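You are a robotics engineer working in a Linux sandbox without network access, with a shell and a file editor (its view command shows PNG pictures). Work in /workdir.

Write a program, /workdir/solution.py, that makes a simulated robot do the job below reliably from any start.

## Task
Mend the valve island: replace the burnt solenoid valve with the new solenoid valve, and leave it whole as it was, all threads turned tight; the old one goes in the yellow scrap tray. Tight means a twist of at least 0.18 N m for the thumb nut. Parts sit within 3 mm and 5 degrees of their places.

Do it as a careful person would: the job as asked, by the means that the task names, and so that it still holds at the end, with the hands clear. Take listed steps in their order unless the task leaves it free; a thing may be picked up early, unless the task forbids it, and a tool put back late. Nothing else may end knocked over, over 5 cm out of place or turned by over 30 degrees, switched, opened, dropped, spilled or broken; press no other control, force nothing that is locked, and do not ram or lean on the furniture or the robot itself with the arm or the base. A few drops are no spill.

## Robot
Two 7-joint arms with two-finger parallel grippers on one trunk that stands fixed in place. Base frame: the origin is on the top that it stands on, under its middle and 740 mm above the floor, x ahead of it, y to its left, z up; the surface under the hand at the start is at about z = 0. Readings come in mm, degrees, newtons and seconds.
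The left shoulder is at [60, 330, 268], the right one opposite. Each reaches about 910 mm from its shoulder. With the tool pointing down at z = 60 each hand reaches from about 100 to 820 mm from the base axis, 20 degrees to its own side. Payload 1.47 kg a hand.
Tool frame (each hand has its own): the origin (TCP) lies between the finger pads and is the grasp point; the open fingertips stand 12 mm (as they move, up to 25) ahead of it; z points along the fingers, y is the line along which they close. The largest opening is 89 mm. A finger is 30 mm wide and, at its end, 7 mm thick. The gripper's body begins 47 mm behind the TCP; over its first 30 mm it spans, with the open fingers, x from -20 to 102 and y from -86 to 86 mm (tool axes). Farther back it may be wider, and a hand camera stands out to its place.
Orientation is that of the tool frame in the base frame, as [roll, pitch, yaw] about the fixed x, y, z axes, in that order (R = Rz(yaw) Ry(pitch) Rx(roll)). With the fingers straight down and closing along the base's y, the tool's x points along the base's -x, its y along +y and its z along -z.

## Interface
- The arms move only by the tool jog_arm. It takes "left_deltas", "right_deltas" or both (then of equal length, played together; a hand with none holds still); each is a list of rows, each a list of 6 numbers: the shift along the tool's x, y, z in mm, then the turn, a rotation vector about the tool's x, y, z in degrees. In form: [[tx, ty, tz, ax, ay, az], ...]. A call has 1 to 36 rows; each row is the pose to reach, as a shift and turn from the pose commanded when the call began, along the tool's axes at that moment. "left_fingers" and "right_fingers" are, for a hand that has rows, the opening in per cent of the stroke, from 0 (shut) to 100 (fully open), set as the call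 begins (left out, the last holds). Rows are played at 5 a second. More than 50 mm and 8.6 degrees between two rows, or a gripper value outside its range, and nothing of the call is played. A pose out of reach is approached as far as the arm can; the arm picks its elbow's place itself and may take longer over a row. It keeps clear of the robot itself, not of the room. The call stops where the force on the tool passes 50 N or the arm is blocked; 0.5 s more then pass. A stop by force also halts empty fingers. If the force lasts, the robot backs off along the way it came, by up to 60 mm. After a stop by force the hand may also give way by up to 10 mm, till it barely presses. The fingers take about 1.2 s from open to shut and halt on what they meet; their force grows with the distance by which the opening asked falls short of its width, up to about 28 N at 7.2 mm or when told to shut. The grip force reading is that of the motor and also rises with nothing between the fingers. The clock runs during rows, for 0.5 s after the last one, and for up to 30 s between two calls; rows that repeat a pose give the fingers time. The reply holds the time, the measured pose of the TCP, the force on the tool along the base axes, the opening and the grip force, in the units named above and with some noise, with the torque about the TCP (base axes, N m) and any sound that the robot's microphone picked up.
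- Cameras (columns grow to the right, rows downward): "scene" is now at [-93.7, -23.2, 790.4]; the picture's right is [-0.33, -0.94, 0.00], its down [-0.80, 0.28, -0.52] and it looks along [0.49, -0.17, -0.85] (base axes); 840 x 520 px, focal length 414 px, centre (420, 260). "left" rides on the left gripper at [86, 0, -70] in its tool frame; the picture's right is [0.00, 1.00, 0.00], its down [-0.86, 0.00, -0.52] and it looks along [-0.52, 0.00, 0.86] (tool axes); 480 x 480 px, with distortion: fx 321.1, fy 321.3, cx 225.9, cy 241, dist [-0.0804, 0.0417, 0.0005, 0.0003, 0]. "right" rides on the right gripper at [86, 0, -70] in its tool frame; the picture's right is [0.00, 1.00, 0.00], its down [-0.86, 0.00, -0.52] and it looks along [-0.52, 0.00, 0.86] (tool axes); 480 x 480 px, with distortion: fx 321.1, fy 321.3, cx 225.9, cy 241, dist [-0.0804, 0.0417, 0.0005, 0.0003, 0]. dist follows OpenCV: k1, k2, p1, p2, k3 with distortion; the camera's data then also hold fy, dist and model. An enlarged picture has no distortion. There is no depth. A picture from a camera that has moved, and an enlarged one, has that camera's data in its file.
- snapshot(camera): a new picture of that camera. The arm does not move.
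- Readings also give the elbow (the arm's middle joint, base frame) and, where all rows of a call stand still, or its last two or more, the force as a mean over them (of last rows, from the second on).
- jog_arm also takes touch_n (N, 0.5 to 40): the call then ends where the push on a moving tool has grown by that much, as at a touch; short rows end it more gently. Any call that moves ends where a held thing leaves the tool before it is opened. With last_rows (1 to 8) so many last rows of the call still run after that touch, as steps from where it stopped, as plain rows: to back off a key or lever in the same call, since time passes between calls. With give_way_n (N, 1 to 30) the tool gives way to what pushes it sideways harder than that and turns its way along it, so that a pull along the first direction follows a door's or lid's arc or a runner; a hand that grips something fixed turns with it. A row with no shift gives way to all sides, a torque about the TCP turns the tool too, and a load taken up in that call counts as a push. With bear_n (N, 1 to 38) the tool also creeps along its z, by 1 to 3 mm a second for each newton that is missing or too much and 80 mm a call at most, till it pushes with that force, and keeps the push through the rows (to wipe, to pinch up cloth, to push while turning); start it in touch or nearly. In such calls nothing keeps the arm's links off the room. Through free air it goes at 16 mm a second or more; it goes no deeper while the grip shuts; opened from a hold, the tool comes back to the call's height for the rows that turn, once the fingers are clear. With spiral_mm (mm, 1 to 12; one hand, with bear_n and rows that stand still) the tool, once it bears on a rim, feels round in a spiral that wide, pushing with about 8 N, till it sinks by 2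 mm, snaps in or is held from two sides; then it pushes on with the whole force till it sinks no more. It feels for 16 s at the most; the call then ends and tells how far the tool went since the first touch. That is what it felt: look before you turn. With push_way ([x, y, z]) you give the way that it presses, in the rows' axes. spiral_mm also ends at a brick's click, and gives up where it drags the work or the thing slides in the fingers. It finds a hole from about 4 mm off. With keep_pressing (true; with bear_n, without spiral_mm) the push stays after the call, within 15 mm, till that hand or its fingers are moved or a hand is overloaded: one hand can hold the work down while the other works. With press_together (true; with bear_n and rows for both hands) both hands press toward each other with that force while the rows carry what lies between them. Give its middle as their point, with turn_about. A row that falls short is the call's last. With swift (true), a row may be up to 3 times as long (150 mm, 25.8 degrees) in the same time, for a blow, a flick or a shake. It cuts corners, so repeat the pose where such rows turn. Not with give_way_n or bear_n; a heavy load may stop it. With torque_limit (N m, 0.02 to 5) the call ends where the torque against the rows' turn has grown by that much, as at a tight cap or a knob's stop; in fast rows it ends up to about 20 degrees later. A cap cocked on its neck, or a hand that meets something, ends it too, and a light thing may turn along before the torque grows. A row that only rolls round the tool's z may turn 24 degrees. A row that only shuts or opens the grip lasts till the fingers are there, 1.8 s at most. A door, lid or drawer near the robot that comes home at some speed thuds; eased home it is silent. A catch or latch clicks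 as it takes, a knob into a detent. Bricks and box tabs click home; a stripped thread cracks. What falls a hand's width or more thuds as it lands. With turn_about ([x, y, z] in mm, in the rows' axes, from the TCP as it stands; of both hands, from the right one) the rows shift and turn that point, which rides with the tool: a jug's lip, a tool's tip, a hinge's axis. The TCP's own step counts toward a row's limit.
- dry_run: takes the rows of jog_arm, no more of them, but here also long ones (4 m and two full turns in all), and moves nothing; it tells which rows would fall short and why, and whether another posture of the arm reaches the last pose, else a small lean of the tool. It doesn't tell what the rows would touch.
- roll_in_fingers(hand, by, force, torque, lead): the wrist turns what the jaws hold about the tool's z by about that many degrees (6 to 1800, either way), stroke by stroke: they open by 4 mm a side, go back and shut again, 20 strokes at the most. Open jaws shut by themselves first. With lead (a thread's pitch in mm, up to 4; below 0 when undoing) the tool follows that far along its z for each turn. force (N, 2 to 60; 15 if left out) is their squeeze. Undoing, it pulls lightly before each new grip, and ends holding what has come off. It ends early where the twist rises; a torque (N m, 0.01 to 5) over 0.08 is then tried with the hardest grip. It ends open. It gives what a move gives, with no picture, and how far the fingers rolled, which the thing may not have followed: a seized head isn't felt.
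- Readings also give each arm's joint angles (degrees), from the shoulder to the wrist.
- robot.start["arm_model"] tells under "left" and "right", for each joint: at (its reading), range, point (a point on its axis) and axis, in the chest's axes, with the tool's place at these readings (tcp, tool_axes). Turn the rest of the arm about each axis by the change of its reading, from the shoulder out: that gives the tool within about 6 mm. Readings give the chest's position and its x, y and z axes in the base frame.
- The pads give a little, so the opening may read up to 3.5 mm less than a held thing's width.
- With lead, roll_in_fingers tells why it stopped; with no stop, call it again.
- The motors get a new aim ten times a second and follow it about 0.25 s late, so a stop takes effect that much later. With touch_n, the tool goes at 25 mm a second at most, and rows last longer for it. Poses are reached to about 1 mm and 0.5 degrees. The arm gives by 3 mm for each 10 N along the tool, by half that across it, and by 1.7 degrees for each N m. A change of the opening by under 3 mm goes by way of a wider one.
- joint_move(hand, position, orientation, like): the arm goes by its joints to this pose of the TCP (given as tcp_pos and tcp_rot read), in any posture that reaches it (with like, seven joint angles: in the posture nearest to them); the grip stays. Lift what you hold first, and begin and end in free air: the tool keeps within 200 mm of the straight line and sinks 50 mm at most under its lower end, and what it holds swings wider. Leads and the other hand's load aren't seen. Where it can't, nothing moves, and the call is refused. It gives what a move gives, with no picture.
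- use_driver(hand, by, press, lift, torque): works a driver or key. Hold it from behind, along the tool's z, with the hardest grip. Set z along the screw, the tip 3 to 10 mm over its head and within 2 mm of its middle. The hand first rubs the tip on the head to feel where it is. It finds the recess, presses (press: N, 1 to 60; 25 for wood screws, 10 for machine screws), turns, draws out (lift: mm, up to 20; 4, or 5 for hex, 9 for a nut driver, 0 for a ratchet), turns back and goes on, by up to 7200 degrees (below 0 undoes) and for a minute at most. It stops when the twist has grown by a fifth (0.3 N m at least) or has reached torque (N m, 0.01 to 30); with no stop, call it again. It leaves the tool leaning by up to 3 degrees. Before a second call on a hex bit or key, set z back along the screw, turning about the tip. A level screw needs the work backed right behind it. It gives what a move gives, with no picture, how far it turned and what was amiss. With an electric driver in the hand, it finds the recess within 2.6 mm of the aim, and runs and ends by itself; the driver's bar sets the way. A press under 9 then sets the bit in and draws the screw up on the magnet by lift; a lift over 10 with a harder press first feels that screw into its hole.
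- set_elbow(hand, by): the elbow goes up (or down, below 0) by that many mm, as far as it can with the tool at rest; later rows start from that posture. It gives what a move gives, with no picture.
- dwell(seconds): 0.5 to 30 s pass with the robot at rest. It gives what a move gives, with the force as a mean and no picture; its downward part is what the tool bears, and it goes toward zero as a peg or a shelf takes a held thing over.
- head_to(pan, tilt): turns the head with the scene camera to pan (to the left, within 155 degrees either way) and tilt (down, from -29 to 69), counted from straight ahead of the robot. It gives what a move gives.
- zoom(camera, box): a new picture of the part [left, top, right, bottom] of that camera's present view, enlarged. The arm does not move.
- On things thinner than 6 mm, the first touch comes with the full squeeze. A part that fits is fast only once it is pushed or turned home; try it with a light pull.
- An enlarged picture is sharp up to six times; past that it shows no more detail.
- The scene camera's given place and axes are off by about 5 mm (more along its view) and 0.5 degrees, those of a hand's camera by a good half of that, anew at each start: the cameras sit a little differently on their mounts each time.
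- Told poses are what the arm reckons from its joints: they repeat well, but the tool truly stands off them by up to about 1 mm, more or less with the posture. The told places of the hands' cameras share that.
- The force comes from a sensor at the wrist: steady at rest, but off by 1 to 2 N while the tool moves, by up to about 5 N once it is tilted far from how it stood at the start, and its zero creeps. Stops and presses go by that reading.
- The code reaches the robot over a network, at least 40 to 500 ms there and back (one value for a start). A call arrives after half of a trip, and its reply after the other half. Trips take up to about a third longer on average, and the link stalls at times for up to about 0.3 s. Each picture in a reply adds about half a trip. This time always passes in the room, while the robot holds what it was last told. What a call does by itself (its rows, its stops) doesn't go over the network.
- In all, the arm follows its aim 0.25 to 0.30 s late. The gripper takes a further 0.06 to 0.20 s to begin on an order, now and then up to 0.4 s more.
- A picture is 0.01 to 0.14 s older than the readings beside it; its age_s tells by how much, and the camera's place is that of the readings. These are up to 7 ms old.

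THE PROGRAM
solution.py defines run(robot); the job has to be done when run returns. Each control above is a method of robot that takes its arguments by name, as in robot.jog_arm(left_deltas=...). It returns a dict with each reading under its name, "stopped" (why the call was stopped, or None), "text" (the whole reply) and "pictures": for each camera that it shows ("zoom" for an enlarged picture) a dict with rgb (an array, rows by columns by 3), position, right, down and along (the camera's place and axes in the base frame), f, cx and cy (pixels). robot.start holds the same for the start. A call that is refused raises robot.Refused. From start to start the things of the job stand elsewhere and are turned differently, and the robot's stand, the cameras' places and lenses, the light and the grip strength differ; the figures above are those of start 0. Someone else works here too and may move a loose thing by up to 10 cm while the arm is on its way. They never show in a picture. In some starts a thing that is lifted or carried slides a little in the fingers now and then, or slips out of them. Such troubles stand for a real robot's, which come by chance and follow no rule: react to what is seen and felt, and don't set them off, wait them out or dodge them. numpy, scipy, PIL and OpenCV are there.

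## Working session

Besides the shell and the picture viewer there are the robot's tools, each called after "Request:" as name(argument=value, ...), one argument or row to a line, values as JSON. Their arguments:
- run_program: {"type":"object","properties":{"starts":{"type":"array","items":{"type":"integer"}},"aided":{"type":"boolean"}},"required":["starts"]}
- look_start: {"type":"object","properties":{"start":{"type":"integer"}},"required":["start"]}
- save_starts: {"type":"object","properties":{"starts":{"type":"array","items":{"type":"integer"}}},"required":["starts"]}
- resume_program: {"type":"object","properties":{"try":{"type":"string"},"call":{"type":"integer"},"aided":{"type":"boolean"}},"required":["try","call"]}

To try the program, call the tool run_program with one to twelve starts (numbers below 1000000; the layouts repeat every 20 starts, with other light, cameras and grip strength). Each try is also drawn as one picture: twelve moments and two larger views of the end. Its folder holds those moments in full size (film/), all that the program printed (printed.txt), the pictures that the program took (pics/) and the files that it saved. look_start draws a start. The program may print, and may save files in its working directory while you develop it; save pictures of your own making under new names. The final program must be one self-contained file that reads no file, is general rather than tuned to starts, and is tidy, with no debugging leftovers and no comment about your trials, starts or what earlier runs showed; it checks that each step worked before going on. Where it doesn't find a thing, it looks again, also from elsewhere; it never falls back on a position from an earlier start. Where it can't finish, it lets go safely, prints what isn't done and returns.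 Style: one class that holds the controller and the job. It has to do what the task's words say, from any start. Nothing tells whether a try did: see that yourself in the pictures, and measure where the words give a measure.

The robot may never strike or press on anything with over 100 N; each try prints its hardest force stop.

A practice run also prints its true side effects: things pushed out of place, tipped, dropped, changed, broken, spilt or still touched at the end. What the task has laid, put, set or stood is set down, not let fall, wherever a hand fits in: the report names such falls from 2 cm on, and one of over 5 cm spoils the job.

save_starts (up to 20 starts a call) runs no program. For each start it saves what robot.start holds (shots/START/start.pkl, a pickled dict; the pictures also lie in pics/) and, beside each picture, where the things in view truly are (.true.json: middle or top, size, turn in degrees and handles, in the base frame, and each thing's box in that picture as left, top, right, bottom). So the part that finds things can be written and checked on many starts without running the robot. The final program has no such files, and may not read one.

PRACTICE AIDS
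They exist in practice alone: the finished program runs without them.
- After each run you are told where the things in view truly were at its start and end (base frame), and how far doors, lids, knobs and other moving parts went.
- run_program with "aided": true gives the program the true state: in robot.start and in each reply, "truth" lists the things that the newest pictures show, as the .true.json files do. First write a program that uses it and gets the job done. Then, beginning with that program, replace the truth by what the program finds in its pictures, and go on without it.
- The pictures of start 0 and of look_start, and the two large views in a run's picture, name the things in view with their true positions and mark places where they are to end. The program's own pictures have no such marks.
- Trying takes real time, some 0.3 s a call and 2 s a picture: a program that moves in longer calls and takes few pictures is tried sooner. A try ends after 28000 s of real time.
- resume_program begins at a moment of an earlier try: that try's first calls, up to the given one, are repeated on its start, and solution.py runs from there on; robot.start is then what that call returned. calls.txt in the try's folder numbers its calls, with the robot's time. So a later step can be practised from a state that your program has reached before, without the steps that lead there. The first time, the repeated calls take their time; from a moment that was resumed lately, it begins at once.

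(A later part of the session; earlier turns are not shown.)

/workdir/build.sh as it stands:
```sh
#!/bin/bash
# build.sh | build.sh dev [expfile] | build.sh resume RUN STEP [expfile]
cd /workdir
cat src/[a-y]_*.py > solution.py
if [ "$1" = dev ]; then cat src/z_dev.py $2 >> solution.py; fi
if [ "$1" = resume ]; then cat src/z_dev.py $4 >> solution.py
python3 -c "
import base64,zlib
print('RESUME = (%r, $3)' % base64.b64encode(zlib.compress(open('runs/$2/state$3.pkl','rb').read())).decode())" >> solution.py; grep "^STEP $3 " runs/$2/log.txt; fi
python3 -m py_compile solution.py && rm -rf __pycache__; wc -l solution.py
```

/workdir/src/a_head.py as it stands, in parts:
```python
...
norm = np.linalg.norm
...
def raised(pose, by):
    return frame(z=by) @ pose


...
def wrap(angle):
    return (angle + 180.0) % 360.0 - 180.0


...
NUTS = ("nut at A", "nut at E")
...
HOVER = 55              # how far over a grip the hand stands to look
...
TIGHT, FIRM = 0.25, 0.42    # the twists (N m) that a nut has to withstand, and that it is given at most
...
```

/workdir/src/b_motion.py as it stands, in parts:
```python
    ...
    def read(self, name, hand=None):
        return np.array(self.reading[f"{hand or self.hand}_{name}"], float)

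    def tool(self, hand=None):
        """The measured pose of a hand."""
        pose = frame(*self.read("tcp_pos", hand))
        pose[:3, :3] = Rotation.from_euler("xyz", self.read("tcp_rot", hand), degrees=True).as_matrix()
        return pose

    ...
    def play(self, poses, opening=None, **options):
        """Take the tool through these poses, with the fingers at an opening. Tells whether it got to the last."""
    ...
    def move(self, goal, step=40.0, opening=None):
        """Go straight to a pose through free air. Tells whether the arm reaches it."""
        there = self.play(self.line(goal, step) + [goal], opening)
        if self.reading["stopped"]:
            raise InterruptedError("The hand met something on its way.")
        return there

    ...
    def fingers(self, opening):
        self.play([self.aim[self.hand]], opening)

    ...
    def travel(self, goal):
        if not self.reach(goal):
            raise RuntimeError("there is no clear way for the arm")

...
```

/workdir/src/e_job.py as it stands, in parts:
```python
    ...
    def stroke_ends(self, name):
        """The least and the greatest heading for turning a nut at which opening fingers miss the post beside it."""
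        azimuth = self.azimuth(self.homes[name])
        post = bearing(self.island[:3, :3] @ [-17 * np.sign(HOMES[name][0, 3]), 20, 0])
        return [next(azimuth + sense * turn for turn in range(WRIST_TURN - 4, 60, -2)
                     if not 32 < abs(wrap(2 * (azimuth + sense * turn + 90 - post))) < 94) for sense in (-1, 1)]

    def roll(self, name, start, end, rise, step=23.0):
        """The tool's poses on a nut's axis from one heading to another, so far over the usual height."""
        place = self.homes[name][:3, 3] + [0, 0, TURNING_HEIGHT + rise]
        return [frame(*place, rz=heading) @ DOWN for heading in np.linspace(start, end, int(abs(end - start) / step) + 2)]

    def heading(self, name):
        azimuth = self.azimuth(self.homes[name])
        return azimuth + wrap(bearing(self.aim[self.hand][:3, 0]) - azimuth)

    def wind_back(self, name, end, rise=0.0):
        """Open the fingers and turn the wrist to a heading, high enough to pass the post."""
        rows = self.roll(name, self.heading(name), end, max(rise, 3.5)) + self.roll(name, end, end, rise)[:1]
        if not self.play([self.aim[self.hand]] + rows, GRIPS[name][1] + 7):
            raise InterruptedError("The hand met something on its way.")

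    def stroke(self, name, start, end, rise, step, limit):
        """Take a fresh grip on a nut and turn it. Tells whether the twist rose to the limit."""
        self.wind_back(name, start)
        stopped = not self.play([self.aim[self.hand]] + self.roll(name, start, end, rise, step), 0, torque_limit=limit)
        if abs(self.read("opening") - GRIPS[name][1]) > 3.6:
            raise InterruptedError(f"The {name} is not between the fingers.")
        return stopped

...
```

```bash
cd /workdir && cat src/c_vision.py src/d_find.py
```

```text
    # ------------------------------------------------------------------ seeing

    @staticmethod
    def lens(picture):
        return {"f": picture["f"], "centre": np.array([picture["cx"], picture["cy"]]),
                "size": np.array(picture["rgb"].shape[1::-1])}

    def carrier(self, camera):
        return self.tool(camera) if camera in HANDS else np.eye(4)

    def note_camera(self, camera, picture):
        pose = frame(*picture["position"])
        axes = np.transpose([picture["right"], picture["down"], picture["along"]])
        pose[:3, :3] = Rotation.from_matrix(axes).as_matrix()
        self.lenses[camera], self.mount[camera] = self.lens(picture), inv(self.carrier(camera)) @ pose

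    def make_view(self, picture, camera):
        """A picture with its camera's pose, its colour channels and the fingers in it."""
        rgb = cv2.GaussianBlur(picture["rgb"].astype(np.float32), (0, 0), 1.0)
        tint = rgb / (rgb.mean(2, keepdims=True) + 1)
        greyish = np.ptp(tint, axis=2) < 0.45
        if greyish.mean() > 0.1:
            rgb /= np.maximum(np.median(tint[greyish], axis=0), 0.5)
        r, g, b = rgb.transpose(2, 0, 1)
        top = rgb.max(2) + 20
        light = np.log(rgb.mean(2) + 15)
        light = (light - np.median(light)) / 0.5
        channels = np.dstack([(np.minimum(r, g) - b) / top / 0.3, (r - np.maximum(g, b)) / top / 0.4,
                              (b - np.maximum(r, (r + g) / 2)) / top / 0.3, light])
        channels[..., :3] = np.maximum(channels[..., :3], 0)
        view = {**self.lens(picture), "camera": self.carrier(camera) @ self.mount[camera],
                "channels": channels.astype(np.float32), "hiding": []}
        if camera in HANDS:
            half = self.read("opening", camera) / 2
            tip = tip_reach(2 * half)
            fingers = [((-16, half, tip - 44), (16, half + 8, tip + 1)), ((-11, half, -60), (11, half + 15, tip - 9)),
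                       ((-12, half, -60), (12, half + 50, tip - 38))]
            view["hiding"] = [(self.tool(camera) @ side, np.array(box, float))
                              for side in (np.eye(4), frame(rz=180)) for box in fingers]
        return view

    @staticmethod
    def project(view, points):
        """The pixels of points that are given in the camera's frame."""
        return view["centre"] + view["f"] * points[..., :2] / np.maximum(points[..., 2:], 1.0)

    @staticmethod
    def cast(view, pixels, height):
        """Where the rays through these pixels come down to a height."""
        flat = (np.asarray(pixels, float) - view["centre"]) / view["f"]
        rays = np.concatenate([flat, np.ones_like(flat[..., :1])], -1) @ view["camera"][:3, :3].T
        eye = view["camera"][:3, 3]
        return eye + rays * (height - eye[2]) / np.minimum(rays[..., 2:], -1e-3)

    @staticmethod
    def sample(view, pixels):
        """The channels at these pixels."""
        flat = pixels.reshape(-1, 2).astype(np.float32)
        count = len(flat)
        flat = np.resize(flat, (count // 512 + 1, 512, 2))
        values = cv2.remap(view["channels"], flat, None, cv2.INTER_LINEAR, borderMode=cv2.BORDER_REPLICATE)
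        return values.reshape(-1, 4)[:count].reshape(*pixels.shape[:-1], 4)

    @staticmethod
    def in_picture(view, pixels, margin=3):
        return np.all((pixels > margin) & (pixels < view["size"] - 1 - margin), axis=-1)

    @staticmethod
    def behind(points, eye, box):
        """Which of the points a box hides from the eye, all in the box's frame."""
        way = eye - points
        way[np.abs(way) < 1e-9] = 1e-9
        ends = (box[:, None] - points) / way
        return np.maximum(ends.min(0).max(1), 0) < np.minimum(ends.max(0).min(1), 1)

    def outline(self, view, shape, pose):
        """Visible points on the outlines of a shape's marks, with their outward normals and hues."""
        to_camera = inv(view["camera"]) @ pose
        found = []
        for index, (hue, points, _) in enumerate(shape):
            seen = apply(to_camera, points)
            if seen[:, 2].min() < 15:
                continue
            pixels = self.project(view, seen)
            hull = cv2.convexHull(pixels.astype(np.float32), returnPoints=False)[:, 0]
            sides = pixels[np.roll(hull, -1)] - pixels[hull]
            lengths = np.maximum(norm(sides, axis=1), 1e-6)
            count = int(np.clip(lengths.sum() / 8, 12, 64))
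            dues = np.minimum(lengths, lengths.sum() / 8)
            along = (np.arange(count) + 0.5) * dues.sum() / count
            side = np.searchsorted(np.cumsum(dues), along)
            share = ((along - np.cumsum(dues)[side]) / dues[side] + 1)[:, None]
            places = points[hull[side]] * (1 - share) + points[np.roll(hull, -1)[side]] * share
            normals = sides[side][:, ::-1] * [1, -1] / lengths[side, None]
            found.append(np.c_[places, normals, np.full(count, hue), np.full(count, index)])
        found = np.vstack(found + [np.zeros((0, 7))])
        places = found[:, :3]
        keep = self.in_picture(view, self.project(view, apply(to_camera, places)))
        for index, (_, points, solid) in enumerate(shape):
            if solid:
                box = np.array([points.min(0) + 0.6, points.max(0) - 0.6])
                keep &= (found[:, 6] == index) | ~self.behind(places, inv(to_camera)[:3, 3], box)
        for place, box in view["hiding"]:
            keep &= ~self.behind(apply(inv(place) @ pose, places), apply(inv(place), view["camera"][:3, 3]), box)
        return places[keep], found[keep, 3:5], found[keep, 5].astype(int)

    def edges(self, view, shape, pose, reach):
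        """For each outline point the best edge within reach (mm) of it, and how clear that edge is."""
        places, normals, hues = self.outline(view, shape, pose)
        seen = apply(inv(view["camera"]) @ pose, places)
        pixels = self.project(view, seen)
        scale = view["f"] / seen[:, 2]
        steps = np.linspace(-1, 1, 41)
        offsets = steps * np.maximum(reach * scale, 2.0)[:, None]
        gap = np.maximum(2.0, 0.15 * reach * scale)[:, None]
        inner, outer = (self.sample(view, pixels[:, None] + normals[:, None] * (offsets + sign * gap)[..., None])
                        for sign in (-1, 1))
        drop = inner - outer
        drop = np.dstack([drop, -drop[..., LIGHT], norm(drop * [0.7, 0.7, 0.7, 1.5], axis=2)])
        drop = drop[np.arange(len(hues)), :, hues]
        strength = np.tanh(np.maximum(drop, 0) / 0.8) * np.exp(-0.7 * steps ** 2)
        peak = strength.argmax(1)
        near = np.abs(offsets - np.take_along_axis(offsets, peak[:, None], 1)) <= 1.5 * gap
        weights = near * np.maximum(drop - 0.6 * np.take_along_axis(drop, peak[:, None], 1), 0) + 1e-9
        offset = (weights * offsets).sum(1) / weights.sum(1)
        return {"places": places, "normals": normals, "hues": hues, "scale": scale, "miss": offset / scale,
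                "pixels": pixels + normals * offset[:, None],
                "clear": np.clip(np.take_along_axis(drop, peak[:, None], 1)[:, 0] / 0.3, 0, 1)}

    def fit(self, views, shape, model, spread, reaches):
        """Fit model(x, view) -> (pose of the shape, pose of the camera) to the edges in the views.

        spread is how far each of x is expected to lie from zero. Returns x and the share
        of the outline that the pictures bear out.
        """
        spread = np.array(spread, float)
        x = np.zeros(len(spread))

        def measure(reach):
            poses = [model(x, view) for view in views]
            return [self.edges({**view, "camera": camera}, shape, pose, reach)
                    for view, (pose, camera) in zip(views, poses)]

        def misfit(x, found, soft):
            rows = []
            for view, edge in zip(views, found):
                pose, camera = model(x, view)
                gap = self.project(view, apply(inv(camera) @ pose, edge["places"])) - edge["pixels"]
                gap = (gap * edge["normals"]).sum(1) / edge["scale"] / soft
                rows.append(edge["clear"] * np.sign(gap) * np.sqrt(np.log1p(gap ** 2)))
            return np.concatenate(rows + [x / spread])

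        for reach in reaches:
            x = least_squares(misfit, x, args=(measure(reach), reach / 4), x_scale=spread, max_nfev=12).x
        found = measure(1.5 * reaches[-1])
        borne = np.concatenate([edge["clear"] * (np.abs(edge["miss"]) < 0.8 * reaches[-1]) for edge in found])
        return x, borne.sum() / (len(borne) + 10)

    def fit_pose(self, views, shape, guess, axes, spread, reaches):
        """Refine a pose by shifts along and turns about the given axes; one with no spread is left out."""
        free = np.flatnonzero(spread)

        def model(x, view):
            return axes @ frame(*x @ np.eye(6)[free]) @ inv(axes) @ guess, view["camera"]

        x, score = self.fit(views, shape, model, np.array(spread)[free], reaches)
        return model(x, views[0])[0], score

    def fit_flat(self, views, shape, guesses, reaches, doubt=0):
        """Refine poses of a shape that may only have been pushed and turned on its support. The best comes first.

        doubt is by how much it may seem higher or lower, to a camera whose true place is not known.
        """
        fits = [self.fit_pose(views, shape, guess, frame(*guess[:3, 3]), (10, 10, doubt, 0, 0, 10), reaches)
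                for guess in guesses]
        return sorted(fits, key=lambda fit: -fit[1])

    @staticmethod
    def levelled(view, pose, height):
        """A pose shifted to a height along the camera's view, which is where a camera's place errs most."""
        along = view["camera"][:3, 2]
        return frame(*along * (height - pose[2, 3]) / along[2]) @ pose

    @staticmethod
    def patches(view, hue):
        """The patches of a hue, as (middle, number of pixels)."""
        _, _, stats, middles = cv2.connectedComponentsWithStats((view["channels"][..., hue] > 0.55).astype(np.uint8))
        return [(middle, count) for middle, count in zip(middles[1:], stats[1:, 4]) if count >= 6]

    def guesses(self, view, shape, rest, around, radius, count):
        """The likeliest poses of a resting shape: one of its coloured marks is laid on a patch of that hue."""
        shape = moved(shape, rest)
        foot = corners(shape)[:, 2].min()
        marks = [(hue, points) for hue, points, _ in shape if hue != ANY and points[:, 2].mean() > foot + 4.5]
        probes = []
        for hue, points in marks:
            middle = points.mean(0)
            spokes = (points - middle)[::max(1, len(points) // 12)]
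            outside = spokes * [1, 1, 0] * (1 + 7 / np.maximum(norm(spokes[:, :2], axis=1, keepdims=True), 1))
            weight = np.sqrt(np.ptp(points, axis=0).max()) * (1.0 if hue <= BLUE else 0.3)
            probes.append((hue, middle + np.array([0.4 * spokes, 0.8 * spokes, outside]), weight))
        anchors = [(hue, points.mean(0), np.prod(np.sort(np.ptp(points, axis=0))[1:]))
                   for hue, points in marks if hue <= BLUE]
        turns = np.arange(0, 360, 1.5)
        spins = Rotation.from_euler("z", turns[:, None], degrees=True).as_matrix()
        ranked = []
        for hue, middle, size in anchors:
            for pixel, pixel_count in self.patches(view, hue) if size > max(size for *_, size in anchors) / 3 else []:
                place = self.cast(view, pixel, middle[2])
                area = pixel_count * (apply(inv(view["camera"]), place)[2] / view["f"]) ** 2
                if not 0.15 < area / size < 3 or norm((place - around)[:2]) > radius + norm(middle[:2]):
                    continue
                origins = place - spins @ middle
                score = np.zeros(len(turns))
                for kind, spots, weight in probes:
                    spots = origins[:, None, None] + np.einsum("tij,knj->tkni", spins, spots)
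                    pixels = self.project(view, apply(inv(view["camera"]), spots))
                    value = self.sample(view, pixels)[..., min(kind, LIGHT)] * (-1 if kind == DARK else 1)
                    value = np.where(self.in_picture(view, pixels), np.clip(value, 0, 1), 0.2)
                    score += weight * value.mean(2) @ [0.5, 0.5, -0.7]
                score[norm((origins - around)[:, :2], axis=1) > radius] = -1
                for _ in range(4):
                    best = score.argmax()
                    if score[best] > 0:
                        ranked.append((score[best], frame(*origins[best], rz=turns[best]) @ rest))
                    score[np.abs(wrap(turns - turns[best])) < 25] = -1
        kept = []
        for _, pose in sorted(ranked, key=lambda entry: -entry[0]):
            if len(kept) < count and all(norm(unframe(inv(other) @ pose)) > 6 for other in kept):
                kept.append(pose)
        return kept


    def look(self, name=None, pose=None, margin=12.0, camera=None):
        """A new view from the hand in use or from the head: enlarged round a thing, if one is named."""
        camera = camera or self.hand
        lens = self.lenses[camera]
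        box = np.r_[0, 0, lens["size"]]
        if name:
            seen = apply(inv(self.carrier(camera) @ self.mount[camera]) @ pose, corners(SHAPES[name]))
            pixels = np.clip(self.project(lens, seen), 0, lens["size"])
            half = np.ptp(pixels, axis=0).max() / 2 + margin * lens["f"] / max(seen[:, 2].mean(), 50)
            half = np.clip(half, 45, lens["size"].min() / 2)
            middle = np.clip((pixels.min(0) + pixels.max(0)) / 2, half, lens["size"] - half)
            box = np.r_[middle - half, middle + half]
        reply = self.call("zoom", camera=camera, box=[int(edge) for edge in box])
        view = self.make_view(reply["pictures"]["zoom"], camera)
        if self.held and name != self.held:
            view["hiding"] += [(self.tool() @ self.grip, box + [[-1], [1]]) for box in SOLIDS[self.held]]
        if "manifold" in self.lies:
            view["hiding"].append((self.island, SOLIDS["manifold"][0] + [[1], [-1]]))
        return view

    # ------------------------------------------------------------------ finding

    def seated(self, name, pose):
        """Whether a part that lies so is in its seat, or on the way into it."""
        if name not in self.homes:
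            return False
        offset = inv(self.homes[name]) @ pose
        return norm(offset[:2, 3]) < 4 and -3 < offset[2, 3] < GRIPS[name][2] - 2 and tilt(offset) < 10

    def plausible(self, name, pose):
        """Whether a thing can lie so: in its seat, or where no other one is, and on the table or on something level."""
        points = apply(pose, corners(SHAPES[name]))
        others = [other for other in self.lies if other != name]
        borne = name == "island" or points[:, 2].min() < 6 or any(
            self.gaps(points, other).min() < 20 for other in others if other != "leaflet")
        middle = points.mean(0)
        core = middle if name in LONG else (points + middle) / 2
        free = all(self.gaps(core if other in SLOTS else middle, other).min() > 2 for other in others)
        return self.seated(name, pose) or borne and free

    def explained(self, name, view, pose):
        """Whether the line of sight through a guess of a thing meets another one, which it may well show instead."""
        eye, middle = view["camera"][:3, 3], apply(pose, corners(SHAPES[name]).mean(0))
        end = eye + (middle - eye) * eye[2] / max(eye[2] - middle[2], 1)
        return any(self.gaps(np.linspace(eye, end, 150), other).min() < 3 for other in self.lies if other != name)

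    def conjectures(self, name, view, rests, around, radius, count):
        return [guess for rest in rests for guess in self.guesses(view, SHAPES[name], rest, around, radius, count)
                if self.plausible(name, guess)]

    @staticmethod
    def propped(name, pose):
        """By how much a part's corners stand off the nearest way of lying flat on the table."""
        return min(np.abs(apply(pose - rest, corners(SHAPES[name]))[:, 2]).max() for rest in RESTS[name])

    def identify(self, name, views, rests, guess, finest):
        """The pose of a thing near a guess that the views bear out best, and how well. Lying flat is the likelier."""
        shape = SHAPES[name]
        reaches = (25, 20, 12, 6, 4) if name == "tray" else (10, 5, 2.5, finest)

        def freed(pose):
            return self.fit_pose(views, shape, pose, pose @ frame(*corners(shape).mean(0)), (8,) * 6, (10,) + reaches)

        guesses = [pose for view in views[:2]
                   for pose in self.conjectures(name, view, rests, guess[:3, 3], 60, 2 if rests[1:] else 4)]
        if rests[1:] and name in self.homes and norm((guess - self.homes[name])[:2, 3]) < 60:
            guesses += [raised(self.homes[name], by) for by in range(0, GRIPS[name][2] + 1, 5)]
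        fits = self.fit_flat(views, shape, [guess] + guesses, reaches)
        if rests[1:]:
            askew = [freed(pose) for pose, _ in fits[:5]]
            askew += [freed(pose) for pose in lookalikes(name, max(askew, key=lambda fit: fit[1])[0])]
            fits = ([(pose, score - (0.07 if self.propped(name, pose) > 3 else 0.25)) for pose, score in askew]
                    + [(pose, score) for pose, score in fits if self.propped(name, pose) < 0.1])
        return max(fits, key=lambda fit: fit[1] * self.plausible(name, fit[0]))

    def recognise(self, name, camera, rests=(np.eye(4),), near=None, wrong=()):
        """Look for a thing, and closer at each likely place but the wrong ones. Returns its pose, or None."""
        view = self.look(camera=camera)
        guesses = self.conjectures(name, view, rests, self.island[:3, 3], 1000, 60)
        if near is not None:
            guesses.sort(key=lambda guess: norm((guess - near)[:2, 3]) + 1000 * self.explained(name, view, guess))
        tried = list(wrong)
        for guess in guesses:
            if len(tried) < len(wrong) + 6 and all(norm((guess - other)[:3, 3]) > 35 for other in tried):
                tried.append(guess)
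                pose, score = self.identify(name, [self.look(name, guess, 40, camera)], rests, guess,
                                            1.8 if camera == "scene" else 1.2)
                if score > (0.35 if name == "island" else LIKELY) and self.plausible(name, pose):
                    return pose
        return None

    def stations(self, place, height, leans):
        """Poses from which the hand's camera looks down on a place, each from another side."""
        for heading in (0, 120, -120, 60, -60, 180):
            spot = frame(*place[:3, 3] * [1, 1, 0.5], rz=self.azimuth(place) + heading)
            poses = [spot @ frame(ry=-lean) @ frame(z=height) @ DOWN for lean in leans]
            yield from itertools.islice((pose for pose in poses if self.room(pose) > 15), 1)

    def examine(self, name, rests, guess):
        """Look at a part from several sides to see how it lies. Returns its pose, or None if it is not that part."""
        views = []
        for station in self.stations(guess, 210 if name in LONG else 160, (-10, 10, 35)):
            if len(views) < 3 and self.reach(station):
                views.append(self.look(name, guess, 25))
        if len(views) < 2:
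            return guess
        pose, score = self.identify(name, views, rests, guess, 1.0)
        return pose if score > LIKELY else None

    def verify(self, name):
        """From over a loose part, see where it is now. Returns its pose, or None if the picture does not show it."""
        believed = self.lies[name]
        view = self.look(name, believed, 25)
        guesses = ([believed] + lookalikes(name, believed)
                   + self.conjectures(name, view, [frame(*-believed[:2, 3]) @ believed], believed[:3, 3], 110, 3))
        doubt = 0 if self.hand == self.worker else DOUBT
        fits = [self.fit_flat([view], SHAPES[name], [guess], (12, 8, 4, 2.5, 1.5, 0.8), doubt)[0] for guess in guesses]
        pose, score = max(fits[:1] + [(pose, score - 0.1) for pose, score in fits[1:]], key=lambda fit: fit[1])
        return least_turned(name, self.levelled(view, pose, believed[2, 3]), believed) if score > LIKELY else None

    def viewpoints(self, place):
        """Bring cameras to bear on a place and then on all of the table, naming each when it is ready."""
        if place is not None:
            for station in itertools.islice(self.stations(place, 230, (10, -20, 35)), 3):
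                if self.reach(station):
                    yield self.hand
        yield "scene"
        for turn in (0, -50, 50, -100, 100):
            if self.overlook(turn):
                yield self.hand
        self.park(self.hand)
        yield from self.head_round()

    def head_round(self):
        """Turn the head from side to side, beginning where it is, naming its camera each time it is ready."""
        yield "scene"
        for pan in (0, -50, 50, 100, -100):
            self.call("head_to", pan=pan, tilt=58)
            self.note_camera("scene", self.call("snapshot", camera="scene")["pictures"]["scene"])
            yield "scene"

    def overlook(self, turn):
        """Hold the hand's camera high over the table, so far round from the island. Tells whether that is possible."""
        pose = frame(*self.base(), rz=self.azimuth(self.island) + turn) @ frame(330, 0, 310, ry=-20) @ DOWN
        return self.room(pose) > 20 and self.reach(pose)

    def search(self, name):
        """Find a thing that is not where it was thought to be, or whose place is not known yet."""
        self.use(self.worker)
        last, wrong = self.lies.get(name), []
        rests = [raised(rest, level) for level in LEVELS for rest in RESTS[name]] if name in RESTS else [np.eye(4)]
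        for camera in self.viewpoints(last):
            guess = self.recognise(name, camera, rests, last, wrong)
            if guess is None:
                continue
            pose = self.examine(name, rests, guess) if name in RESTS else guess
            if pose is not None:
                self.lies[name] = least_turned(name, pose, last)
                return
            wrong.append(guess)
        raise RuntimeError(f"the {name} is nowhere to be seen")

    def find_island(self):
        for camera in self.head_round():
            pose = self.recognise("island", camera)
            if pose is not None:
                return self.set_island(pose)
        raise RuntimeError("the valve island is nowhere to be seen")

    def set_island(self, pose):
        self.island = self.lies["manifold"] = pose
        self.homes = {name: pose @ home for name, home in HOMES.items()}
        self.lies.update(self.homes)

    def find_leaflet(self, view):
        """Find the leaflet that leans behind the island, by its light face against the table."""
        across, up = np.linspace(-200, 200, 14), np.linspace(15, 150, 5)
        rim = np.vstack([np.c_[across, 0 * across, 0 * across, 0 * across, 0 * across, -np.ones(14)]]
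                        + [np.c_[0 * up + 210 * side, 0 * up, up, 0 * up + side, 0 * up, 0 * up] for side in (-1, 1)])
        pairs = np.array([rim[:, :3] - 8 * rim[:, 3:], rim[:, :3] + 8 * rim[:, 3:]])
        leans = [frame(rz=turn) @ frame(rx=-27) for turn in range(-30, 31, 3)]
        places = np.array(list(itertools.product(range(-300, 301, 10), range(90, 301, 10), [0])))
        points = np.array([apply(lean, pairs) for lean in leans])[:, None] + places[:, None, None]
        pixels = self.project(view, apply(inv(view["camera"]) @ self.island, points))
        light = self.sample(view, pixels)[..., LIGHT]
        contrast = np.clip(light[:, :, 0] - light[:, :, 1], -0.3, 0.8).mean(2)
        turn, place = np.unravel_index(contrast.argmax(), contrast.shape)
        if contrast.max() > 0.3:
            guess = self.island @ frame(*places[place]) @ leans[turn]
            self.lies["leaflet"] = self.fit_flat([view], SHAPES["leaflet"], [guess], (12, 8))[0][0]

    def note_table(self, view):
        """Mark the cells that look like the table round the island as bare."""
        seen = apply(inv(view["camera"]), self.cells)
        pixels = self.project(view, seen)
        shown = self.in_picture(view, pixels) & (seen[..., 2] > 50)
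        colour = self.sample(view, pixels)
        known = shown & (self.bare if self.bare.any() else np.abs(self.gaps(self.cells, "manifold") - 70) < 40)
        if known.sum() > 30:
            self.bare |= shown & np.all(np.abs(colour - np.median(colour[known], axis=0)) < [0.3, 0.3, 0.3, 0.6], axis=-1)

    def inspect_island(self, turn):
        """Views of the island from several sides, all turned so far, and those in which it was found with its pose there."""
        stations = [(180, -10, 29, 200, "bridge"), (180, 0, 29, 135, "bridge"), (180, -112, 0, 150, NUTS[0]),
                    (90, 0, 20, 190, "bridge"), (-90, 0, 38, 190, "bridge"),
                    (0, 112, 0, 150, NUTS[1]), (0, 0, 29, 135, "bridge"), (0, 10, 29, 200, "bridge")]
        views, sightings = [], []
        for heading, x, y, z, name in stations:
            station = self.island @ frame(x, y, z, rz=heading + turn) @ DOWN
            if self.room(station) < 8 or not self.reach(station):
                continue
            views.append(self.look(name, self.homes[name], 16 if sightings else 30))
            if name == "bridge":
                guesses = [self.island] + self.guesses(views[-1], SHAPES["island"], np.eye(4), self.island[:3, 3], 70, 2)
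                pose, score = self.fit_flat(views[-1:], SHAPES["island"], guesses, (10, 6, 3, 1.5), DOUBT)[0]
                if score > LIKELY:
                    sightings.append((views[-1], pose))
                    pose = self.levelled(views[-1], pose, 0)
                    self.set_island(frame(*(pose - self.island)[:3, 3] / len(sightings)) @ self.island
                                    if sightings[1:] else pose)
        return views, sightings

    def calibrate(self, views, sightings):
        """Work out the island's pose and the hand camera's true place. Tells whether the views bear them out."""
        if len(sightings) < 3:
            return False
        spread, spots = np.array([3, 3, 3, 0.3, 0.3, 0.3, 10, 10, 3]), block((-60, 0, 80), (60, 30, 90))

        def model(x, view):
            return self.island @ frame(x[6], x[7], rz=x[8]), view["camera"] @ frame(*x[:6])

        def pixels(view, pose, camera):
            return self.project(view, apply(inv(camera) @ pose, spots)).ravel() * 150 / view["f"]

        def misfit(x):
            return np.concatenate([pixels(view, *model(x, view)) - pixels(view, pose, view["camera"])
                                   for view, pose in sightings] + [x / spread])

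        rough = least_squares(misfit, 0 * spread, loss="soft_l1").x
        x, score = self.fit(views, SHAPES["island"], lambda x, view: model(x + rough, view), spread, (4, 2.5, 1.5, 0.8, 0.8))
        if score < 0.7:
            return False
        self.mount[self.hand] = self.mount[self.hand] @ frame(*(x + rough)[:6])
        self.set_island(model(x + rough, views[0])[0])
        return True

    def survey(self):
        """Learn where everything is."""
        for hand in HANDS:
            self.park(hand)
        self.find_island()
        self.hand = self.worker = min(HANDS, key=lambda hand: norm(self.base(hand) - self.island[:3, 3]))
        grid = np.mgrid[-600:601:10, -380:161:10, 0:1][..., 0].transpose(1, 2, 0)
        self.cells, self.bare = apply(self.island, grid), np.zeros(grid.shape[:2], bool)
        view = self.look(camera="scene")
        self.find_leaflet(view)
        self.note_table(view)
        for name in ("new valve", "tray"):
            pose = self.recognise(name, "scene")
            if pose is not None:
                self.lies[name] = pose
        glimpsed = self.island
        if not any(self.calibrate(*self.inspect_island(turn)) for turn in (0, 20, -20)):
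            raise RuntimeError("the valve island cannot be measured")
        shift = frame(*(self.island - glimpsed)[:3, 3])
        self.mount["scene"] = shift @ self.mount["scene"]
        self.cells = apply(shift, self.cells)
        self.lies.update({name: shift @ self.lies[name] for name in ("leaflet", "new valve", "tray") if name in self.lies})
        for turn in (-45, 45):
            if self.overlook(turn):
                self.note_table(self.look())
        for name in ("new valve", "tray"):
            if name not in self.lies:
                self.search(name)

    def find_burnt_valve(self):
        """Find the one valve in the row that is not blue, and its seat."""
        self.use(self.worker)
        tops = np.array([[(x + dx, y, 58) for dx in (-5, 0, 5) for y in (-12, -4, 4, 12)] for x in SLOTS.values()])
        for heading, x in ((0, 0), (180, 0), (0, 30), (180, -30)):
            if not self.reach(self.island @ frame(x, 5, 150, rz=heading) @ DOWN):
                continue
            view = self.look("valve row", self.island)
            row = self.fit_pose([view], SHAPES["valve row"], self.island, self.island, (1, 1, 0, 0, 0, 0), (4, 2.5, 1.5, 0.8))[0]
            blue = np.median(self.sample(view, self.project(view, apply(inv(view["camera"]) @ row, tops)))[..., BLUE], axis=1)
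            if np.sum(blue < 0.4 * np.median(blue)) == 1:
                slot = list(SLOTS)[blue.argmin()]
                del self.lies[slot]
                self.lies["burnt valve"] = self.homes["burnt valve"] = self.homes["new valve"] = row @ HOMES[slot]
                return
        raise RuntimeError("no valve looks burnt")
```

```bash
cd /workdir && cat tmp/ed.py; cat > tmp/x_tight.py <<'EOF'


DevBase = Dev
class Dev(DevBase):
    """practice only: loosens each nut a little, tightens it in several ways and notes its true turn past where it stood"""
    def exp(s):
        rng = np.random.default_rng(int(abs(s.island[0, 3]) * 100))
        for name in NUTS:
            low, high = s.stroke_ends(name)
            s.travel(raised(s.roll(name, low, low, 0)[0], HOVER)); s.fingers(32)
            s.move(s.roll(name, low, low, 0)[0]); s.play([s.aim[s.hand]] * 2)
            def yaw():
                return ([t["yaw"] for t in s.reading.get("truth") or [] if t["name"] == "thumb nut" and norm(t["centre"][:2] - s.tool()[:2, 3]) < 20] or [np.nan])[0]
            first = yaw()
            def tell(tag, stopped):
                out.append(f"{tag}:{'S' if stopped else '-'}{high - s.heading(name):.0f}>{wrap(first - yaw()):.0f}" + ("CRACK" if "crack" in s.reading["text"] else ""))
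            for rep in range(3):
                out = []
                s.stroke(name, low, low + 120 + rng.uniform(0, 45), 0.3, 23, 1.5); out.append(f"loose>{wrap(first - yaw()):.0f}")
                for _ in range(4):
                    st = s.stroke(name, high, low, -0.7, 23, 0.1); tell("fast", st)
                    if st:
                        st = s.stroke(name, high, high - 60, 0, 3, TIGHT); tell("T", st)
                        if st: break
                if rep == 0:
                    for _ in range(4): tell("F", s.stroke(name, high, high - 60, 0, 3, FIRM))
                elif rep == 1:
                    for _ in range(3): tell("L.55", s.stroke(name, high, high - 60, 0, 3, 0.55))
                else:
                    for _ in range(2): tell("slip3", s.stroke(name, high, high - 60, 0, 3, 2.0))
                    for _ in range(1): tell("slip8", s.stroke(name, high, high - 120, 0, 8, 2.0))
                    for _ in range(1): tell("slip23", s.stroke(name, high, high - 200, 0, 23, 2.0))
                s.log.write(f"     TIGHT {name} grip {s.read('grip_force')} " + " ".join(out) + "\n")
            s.wind_back(name, s.heading(name), HOVER / 2)
    def steps(s):
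        return super().steps()[:2] + [("exp", s.exp)]
EOF
./build.sh dev tmp/x_tight.py
```

```text
def sub(f,a,b):
    f='/workdir/src/'+f; s=open(f).read(); assert s.count(a)==1,(f,a,s.count(a)); open(f,'w').write(s.replace(a,b))
def redef(f,name,new):
    import re
    f='/workdir/src/'+f; s=open(f).read()
    m=re.search(r'^(    @staticmethod\n)?    def '+name+r'\(.*?(?=^    def |^    @|^    # ---|^def |\Z)',s,re.S|re.M); assert m,name
    open(f,'w').write(s[:m.start()]+(new.strip('\n')+'\n\n' if new else '')+s[m.end():])
1637 solution.py
```

Request:
run_program(
  starts=[300,307,312,317],
  aided=true,
)

```text
start 300: the program ran to its end; ended at 315 s after 135 calls; force stops 0; side effects: none; picture: runs/042_start300/film.png
truly, at the start (base frame, mm): clamp bar middle [310.0, -143.0, 69.0], turned -45.0 degrees; solenoid valve middle [273.0, -89.0, 50.0], turned -45.0 degrees; solenoid valve middle [296.0, -112.0, 50.0], turned -45.0 degrees; solenoid valve middle [318.0, -134.0, 50.0], turned -45.0 degrees; new solenoid valve middle [271.0, 51.0, 25.0], turned -10.0 degrees; solenoid valve middle [363.0, -180.0, 50.0], turned -45.0 degrees; thumb nut middle [231.0, -64.0, 72.0], turned -45.0 degrees; thumb nut middle [389.0, -222.0, 72.0], turned -45.0 degrees; contact bridge middle [330.0, -122.0, 78.0], turned -45.0 degrees; burnt solenoid valve middle [341.0, -157.0, 50.0], turned -45.0 degrees; yellow scrap tray top [537.0, -340.0, 4.0], turned -45.0 degrees; leaflet middle [485.0, 79.0, 133.0], turned -44.0 degrees; scrap tray middle [537.0, -340.0, 15.0], turned -45.0 degrees; valve holder middle [134.0, 64.0, 8.0], turned -45.0 degrees
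truly, at the end (base frame, mm): clamp bar middle [310.0, -143.0, 69.0], turned -45.0 degrees; solenoid valve middle [273.0, -89.0, 50.0], turned -45.0 degrees; solenoid valve middle [296.0, -112.0, 50.0], turned -45.0 degrees; solenoid valve middle [318.0, -134.0, 50.0], turned -45.0 degrees; new solenoid valve middle [271.0, 51.0, 25.0], turned -10.0 degrees; solenoid valve middle [363.0, -180.0, 50.0], turned -45.0 degrees; thumb nut middle [231.0, -64.0, 72.0], turned -80.0 degrees; thumb nut middle [389.0, -222.0, 72.0], turned -81.0 degrees; contact bridge middle [295.0, -256.0, 14.0], turned -45.0 degrees; burnt solenoid valve middle [341.0, -157.0, 50.0], turned -45.0 degrees; yellow scrap tray top [537.0, -340.0, 4.0], turned -45.0 degrees; scrap tray middle [537.0, -340.0, 15.0], turned -45.0 degrees; leaflet middle [485.0, 79.0, 133.0], turned -44.0 degrees; valve holder middle [134.0, 64.0, 8.0], turned -45.0 degrees

start 307: the program ran to its end; ended at 343 s after 134 calls; force stops 0; side effects: none; picture: runs/042_start307/film.png
truly, at the start (base frame, mm): clamp bar middle [368.0, -220.0, 69.0], turned -90.0 degrees; solenoid valve middle [380.0, -156.0, 50.0], turned -90.0 degrees; solenoid valve middle [380.0, -188.0, 50.0], turned -90.0 degrees; solenoid valve middle [380.0, -220.0, 50.0], turned -90.0 degrees; new solenoid valve middle [277.0, -83.0, 25.0], turned -32.0 degrees; solenoid valve middle [380.0, -284.0, 50.0], turned -90.0 degrees; thumb nut middle [368.0, -108.0, 72.0], turned -90.0 degrees; thumb nut middle [368.0, -332.0, 72.0], turned -90.0 degrees; contact bridge middle [397.0, -220.0, 78.0], turned -90.0 degrees; burnt solenoid valve middle [380.0, -252.0, 50.0], turned -90.0 degrees; yellow scrap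 tray top [390.0, -520.0, 4.0], turned -90.0 degrees; leaflet middle [629.0, -117.0, 133.0], turned -98.0 degrees; valve holder middle [390.0, 50.0, 8.0], turned -90.0 degrees; scrap tray middle [390.0, -520.0, 15.0], turned -90.0 degrees
truly, at the end (base frame, mm): clamp bar middle [368.0, -220.0, 69.0], turned -90.0 degrees; solenoid valve middle [380.0, -156.0, 50.0], turned -90.0 degrees; solenoid valve middle [380.0, -188.0, 50.0], turned -90.0 degrees; solenoid valve middle [380.0, -220.0, 50.0], turned -90.0 degrees; new solenoid valve middle [277.0, -83.0, 25.0], turned -32.0 degrees; solenoid valve middle [380.0, -284.0, 50.0], turned -90.0 degrees; thumb nut middle [368.0, -108.0, 72.0], turned -125.0 degrees; thumb nut middle [368.0, -332.0, 72.0], turned -126.0 degrees; contact bridge middle [488.0, -10.0, 14.0], turned -90.0 degrees; burnt solenoid valve middle [380.0, -252.0, 50.0], turned -90.0 degrees; yellow scrap tray top [390.0, -520.0, 4.0], turned -90.0 degrees; scrap tray middle [390.0, -520.0, 15.0], turned -90.0 degrees; leaflet middle [629.0, -117.0, 133.0], turned -98.0 degrees; valve holder middle [390.0, 50.0, 8.0], turned -90.0 degrees

start 312: the program ran to its end; ended at 342 s after 135 calls; force stops 0; side effects: none; picture: runs/042_start312/film.png
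truly, at the start (base frame, mm): clamp bar middle [317.0, 150.0, 69.0], turned -135.0 degrees; solenoid valve middle [371.0, 187.0, 50.0], turned -135.0 degrees; solenoid valve middle [348.0, 164.0, 50.0], turned -135.0 degrees; solenoid valve middle [325.0, 141.0, 50.0], turned -135.0 degrees; new solenoid valve middle [421.0, 329.0, 25.0], turned -49.0 degrees; solenoid valve middle [280.0, 96.0, 50.0], turned -135.0 degrees; thumb nut middle [396.0, 229.0, 72.0], turned -135.0 degrees; thumb nut middle [238.0, 71.0, 72.0], turned -135.0 degrees; contact bridge middle [337.0, 129.0, 78.0], turned -135.0 degrees; burnt solenoid valve middle [303.0, 119.0, 50.0], turned -135.0 degrees; yellow scrap tray top [120.0, -78.0, 4.0], turned -135.0 degrees; leaflet middle [564.0, 69.0, 133.0], turned -123.0 degrees; valve holder middle [523.0, 325.0, 8.0], turned -135.0 degrees; scrap tray middle [120.0, -78.0, 15.0], turned -135.0 degrees
truly, at the end (base frame, mm): clamp bar middle [317.0, 150.0, 69.0], turned -135.0 degrees; solenoid valve middle [371.0, 187.0, 50.0], turned -135.0 degrees; solenoid valve middle [348.0, 164.0, 50.0], turned -135.0 degrees; solenoid valve middle [325.0, 141.0, 50.0], turned -135.0 degrees; new solenoid valve middle [421.0, 329.0, 25.0], turned -49.0 degrees; solenoid valve middle [280.0, 96.0, 50.0], turned -135.0 degrees; thumb nut middle [396.0, 229.0, 72.0], turned -171.0 degrees; thumb nut middle [238.0, 71.0, 72.0], turned -171.0 degrees; contact bridge middle [301.0, 320.0, 14.0], turned -135.0 degrees; burnt solenoid valve middle [303.0, 119.0, 50.0], turned -135.0 degrees; yellow scrap tray top [120.0, -78.0, 4.0], turned -135.0 degrees; scrap tray middle [120.0, -78.0, 15.0], turned -135.0 degrees; leaflet middle [564.0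, 69.0, 133.0], turned -123.0 degrees; valve holder middle [523.0, 325.0, 8.0], turned -135.0 degrees

start 317: the program ran to its end; ended at 331 s after 135 calls; force stops 0; side effects: none; picture: runs/042_start317/film.png
truly, at the start (base frame, mm): clamp bar middle [345.0, -108.0, 69.0], turned -45.0 degrees; solenoid valve middle [308.0, -54.0, 50.0], turned -45.0 degrees; solenoid valve middle [331.0, -76.0, 50.0], turned -45.0 degrees; solenoid valve middle [354.0, -99.0, 50.0], turned -45.0 degrees; new solenoid valve middle [230.0, 38.0, 25.0], turned -61.0 degrees; solenoid valve middle [399.0, -144.0, 50.0], turned -45.0 degrees; thumb nut middle [266.0, -28.0, 72.0], turned -45.0 degrees; thumb nut middle [424.0, -187.0, 72.0], turned -45.0 degrees; contact bridge middle [366.0, -87.0, 78.0], turned -45.0 degrees; burnt solenoid valve middle [376.0, -122.0, 50.0], turned -45.0 degrees; yellow scrap tray top [573.0, -304.0, 4.0], turned -45.0 degrees; leaflet middle [560.0, 57.0, 133.0], turned -40.0 degrees; scrap tray middle [573.0, -304.0, 15.0], turned -45.0 degrees; valve holder middle [170.0, 99.0, 8.0], turned -45.0 degrees
truly, at the end (base frame, mm): clamp bar middle [345.0, -108.0, 69.0], turned -45.0 degrees; solenoid valve middle [308.0, -54.0, 50.0], turned -45.0 degrees; solenoid valve middle [331.0, -76.0, 50.0], turned -45.0 degrees; solenoid valve middle [354.0, -99.0, 50.0], turned -45.0 degrees; new solenoid valve middle [230.0, 38.0, 25.0], turned -61.0 degrees; solenoid valve middle [399.0, -144.0, 50.0], turned -45.0 degrees; thumb nut middle [266.0, -28.0, 72.0], turned -80.0 degrees; thumb nut middle [424.0, -187.0, 72.0], turned -81.0 degrees; contact bridge middle [281.0, -171.0, 14.0], turned -45.0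 degrees; burnt solenoid valve middle [376.0, -122.0, 50.0], turned -45.0 degrees; yellow scrap tray top [573.0, -304.0, 4.0], turned -45.0 degrees; scrap tray middle [573.0, -304.0, 15.0], turned -45.0 degrees; leaflet middle [560.0, 57.0, 133.0], turned -40.0 degrees; valve holder middle [170.0, 99.0, 8.0], turned -45.0 degrees
```

```bash
cd /workdir && for d in runs/042*; do echo $d; grep -h "TIGHT" $d/log.txt; grep -ic crack $d/log.txt; done; grep -n "exp/stroke" runs/042_start300/log.txt | head -30
```

```text
runs/042_start300
     TIGHT nut at A grip 28.0 loose>-158 fast:S189>18 T:S11>20 F:S21>28 F:S22>30 F:S24>31 F:S24>31
     TIGHT nut at A grip 27.6 loose>-100 fast:S109>-1 T:S20>19 L.55:-60>31 L.55:-60>32 L.55:-60>33
     TIGHT nut at A grip 27.6 loose>-90 fast:S100>20 T:S12>21 slip3:-60>31 slip3:-60>32 slip8:-120>33 slip23:-200>35
     TIGHT nut at E grip 27.7 loose>-126 fast:S135>21 T:S1>24 F:S4>30 F:S3>31 F:S4>31 F:S4>31
     TIGHT nut at E grip 27.9 loose>-77 fast:S88>24 T:S0>26 L.55:-60>32 L.55:-60>34 L.55:-60>35
     TIGHT nut at E grip 28.0 loose>-104 fast:S117>11 T:S8>19 slip3:-60>31 slip3:-60>33 slip8:-120>33 slip23:-200>36
0
runs/042_start307
     TIGHT nut at A grip 27.9 loose>-123 fast:S133>1 T:S34>19 F:S44>29 F:S1>31 F:S3>31 F:S3>31
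     TIGHT nut at A grip 28.1 loose>-61 fast:S65>5 T:S34>20 L.55:-60>31 L.55:-60>33 L.55:-60>35
     TIGHT nut at A grip 28.4 loose>-86 fast:S94>-8 T:S34>19 slip3:-60>31 slip3:-60>32 slip8:-120>33 slip23:-200>35
     TIGHT nut at E grip 28.1 loose>-149 fast:S167>8 T:S11>20 F:S8>28 F:S9>30 F:S10>31 F:S11>31
     TIGHT nut at E grip 27.8 loose>-92 fast:S106>-7 T:S42>18 L.55:-60>32 L.55:-60>33 L.55:-60>34
     TIGHT nut at E grip 27.8 loose>-74 fast:S83>14 T:S5>20 slip3:-60>32 slip3:-60>33 slip8:-120>33 slip23:-200>36
0
runs/042_start312
     TIGHT nut at A grip 27.3 loose>-159 fast:S174>1 T:S26>19 F:S37>28 F:S38>30 F:S40>31 F:S40>32
     TIGHT nut at A grip 28.1 loose>-66 fast:S76>25 T:S1>25 L.55:-60>31 L.55:-60>33 L.55:-60>34
     TIGHT nut at A grip 28.0 loose>-98 fast:S109>12 T:S26>19 slip3:-60>32 slip3:-60>33 slip8:-120>33 slip23:-200>36
     TIGHT nut at E grip 28.2 loose>-141 fast:S161>13 T:S6>19 F:S43>28 F:S1>31 F:S1>31 F:S1>31
     TIGHT nut at E grip 27.8 loose>-105 fast:S114>11 T:S8>18 L.55:-60>31 L.55:-60>33 L.55:-60>35
     TIGHT nut at E grip 27.3 loose>-95 fast:S111>9 T:S33>20 slip3:-60>31 slip3:-60>32 slip8:-120>33 slip23:-200>36
0
runs/042_start317
     TIGHT nut at A grip 27.1 loose>-143 fast:S150>21 T:S11>22 F:S18>28 F:S20>30 F:S21>31 F:S22>31
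     TIGHT nut at A grip 28.0 loose>-67 fast:S95>17 T:S9>21 L.55:-60>32 L.55:-60>33 L.55:-60>34
     TIGHT nut at A grip 27.5 loose>-101 fast:S109>2 T:S16>19 slip3:-60>31 slip3:-60>32 slip8:-120>33 slip23:-200>35
     TIGHT nut at E grip 27.7 loose>-141 fast:S160>10 T:S9>19 F:S45>28 F:S1>31 F:S3>31 F:S3>31
     TIGHT nut at E grip 27.6 loose>-106 fast:S117>12 T:S8>20 L.55:-60>31 L.55:-60>33 L.55:-60>34
     TIGHT nut at E grip 27.7 loose>-108 fast:S114>9 T:S10>18 slip3:-60>31 slip3:-60>32 slip8:-120>33 slip23:-200>36
0
67:#48 t59 exp/stroke/wind_back r {'fingers': 36.22} [-111.8    0.2   97.1] h-33.5 t0.1 F[-0.2  0.2  0.3] Tz0.01 op32.0 
68:#49 t62 exp/stroke r {'torque_limit': 1.5, 'fingers': 0} [-111.5   -0.1   97.2] h125.0 t0.0 F[ 0.1 -0.1  0.2] Tz-0.02 op25.2  yaw [113.0] grip 28.3
69:#50 t64 exp/stroke/wind_back r {'fingers': 36.22} [-112.2   -0.3   96.6] h-121.4 t0.1 F[ 0.3 -0.   0.2] Tz0.01 op32.4 
70:#51 t68 exp/stroke r {'torque_limit': 0.1, 'fingers': 0} [-111.8    0.    96.2] h49.2 t0.1 F[-0.1  0.   0.3] Tz-0.11 op24.0 STOP12 torque  yaw [-63.0] grip 27.1
71:#52 t71 exp/stroke/wind_back r {'fingers': 36.22} [-112.     0.1   97.1] h-121.0 t0.1 F[0.1 0.1 0.2] Tz0.0 op32.4 
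72:#53 t74 exp/stroke r {'torque_limit': 0.25, 'fingers': 0} [-111.7   -0.1   97.2] h-132.5 t0.1 F[-0.2 -0.4  0.5] Tz-0.21 op24.0 STOP8 torque  yaw [-65.0] grip 28.0
73:#54 t76 exp/stroke/wind_back r {'fingers': 36.22} [-111.6   -0.3   96.8] h-120.7 t0.1 F[ 0.2 -0.1  0. ] Tz0.0 op32.4 
74:#55 t80 exp/stroke r {'torque_limit': 0.42, 'fingers': 0} [-112.2   -0.6   96.8] h-142.5 t0.1 F[-0.1  0.8  0.1] Tz-0.03 op24.4 STOP11 torque  yaw [-73.0] grip 28.1
75:#56 t82 exp/stroke/wind_back r {'fingers': 36.22} [-112.2    0.    96.7] h-121.3 t0.1 F[-0.  -0.1  0.2] Tz0.0 op32.4 
76:#57 t85 exp/stroke r {'torque_limit': 0.42, 'fingers': 0} [-111.6   -0.1   96.9] h-143.8 t0.1 F[0.  0.6 0.5] Tz-0.14 op24.0 STOP12 torque  yaw [-75.0] grip 28.4
77:#58 t87 exp/stroke/wind_back r {'fingers': 36.22} [-112.     0.    96.9] h-120.8 t0.0 F[0.1 0.4 0.4] Tz0.0 op32.4 
78:#59 t91 exp/stroke r {'torque_limit': 0.42, 'fingers': 0} [-111.7   -0.2   96.9] h-145.1 t0.1 F[0.2 0.6 0.1] Tz0.04 op24.4 STOP13 torque  yaw [-76.0] grip 27.7
79:#60 t93 exp/stroke/wind_back r {'fingers': 36.22} [-112.1   -0.3   96.9] h-121.4 t0.1 F[0.1 0.2 0. ] Tz0.0 op32.4 
80:#61 t97 exp/stroke r {'torque_limit': 0.42, 'fingers': 0} [-111.5   -0.2   96.9] h-145.9 t0.1 F[1.  0.6 0.3] Tz0.04 op24.4 STOP13 torque  yaw [-76.0] grip 28.0
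82:#62 t101 exp/stroke/wind_back r {'fingers': 36.22} [-112.7   -0.2   96.8] h-33.6 t0.1 F[0.2 0.1 0. ] Tz0.0 op32.4 
83:#63 t103 exp/stroke r {'torque_limit': 1.5, 'fingers': 0} [-111.2   -0.6   97.3] h123.1 t0.2 F[ 2.7 -2.3  1.4] Tz-0.03 op24.0  yaw [55.0] grip 27.9
84:#64 t106 exp/stroke/wind_back r {'fingers': 36.22} [-112.7    0.1   96.3] h-121.2 t0.1 F[0.2 0.2 0.3] Tz-0.01 op32.4 
85:#65 t109 exp/stroke r {'torque_limit': 0.1, 'fingers': 0} [-112.1    0.5   96.1] h129.3 t0.1 F[0.1 0.2 0.5] Tz-0.05 op25.6 STOP9 torque  yaw [-44.0] grip 27.9
86:#66 t111 exp/stroke/wind_back r {'fingers': 36.22} [-111.8   -0.3   97.4] h-121.5 t0.1 F[0.3 0.3 0. ] Tz0.0 op31.6 
87:#67 t115 exp/stroke r {'torque_limit': 0.25, 'fingers': 0} [-111.9   -0.3   97.4] h-141.3 t0.1 F[-0.4  1.2  0.2] Tz-0.04 op25.2 STOP10 torque  yaw [-64.0] grip 27.7
88:#68 t117 exp/stroke/wind_back r {'fingers': 36.22} [-112.     0.3   97.1] h-121.3 t0.1 F[-0.2  0.2  0. ] Tz0.0 op32.4 
89:#69 t124 exp/stroke r {'torque_limit': 0.55, 'fingers': 0} [-111.8    0.2   97.2] h179.0 t0.2 F[-0.2  0.9  0. ] Tz0.04 op25.2  yaw [-76.0] grip 27.3
90:#70 t126 exp/stroke/wind_back r {'fingers': 36.22} [-111.6    0.3   96.7] h-121.2 t0.1 F[ 0.1 -0.2  0.3] Tz0.0 op32.0 
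91:#71 t132 exp/stroke r {'torque_limit': 0.55, 'fingers': 0} [-112.2    0.1   96.6] h178.9 t0.1 F[-0.1  0.4  0.5] Tz0.04 op25.2  yaw [-77.0] grip 28.1
92:#72 t134 exp/stroke/wind_back r {'fingers': 36.22} [-112.2    0.    97.3] h-121.4 t0.1 F[-0.1 -0.1 -0.1] Tz0.0 op32.4 
93:#73 t141 exp/stroke r {'torque_limit': 0.55, 'fingers': 0} [-112.4    0.2   97.2] h178.9 t0.1 F[-0.1  1.4  0. ] Tz0.07 op25.2  yaw [-78.0] grip 27.6
95:#74 t145 exp/stroke/wind_back r {'fingers': 36.22} [-111.9    0.1   97.4] h-33.6 t0.1 F[-0.3  0.4  0.1] Tz0.0 op32.4 
96:#75 t148 exp/stroke r {'torque_limit': 1.5, 'fingers': 0} [-111.5    0.2   97.5] h113.1 t0.1 F[0.1 0.3 0.2] Tz0.02 op24.0  yaw [45.0] grip 28.6
97:#76 t150 exp/stroke/wind_back r {'fingers': 36.22} [-112.     0.5   96.9] h-121.3 t0.0 F[-0.1  0.1  0.3] Tz0.0 op32.4 
98:#77 t153 exp/stroke r {'torque_limit': 0.1, 'fingers': 0} [-111.6    0.3   96.6] h138.1 t0.1 F[-0.2 -0.1  0.1] Tz-0.1 op24.0 STOP8 torque  yaw [-65.0] grip 28.0
```

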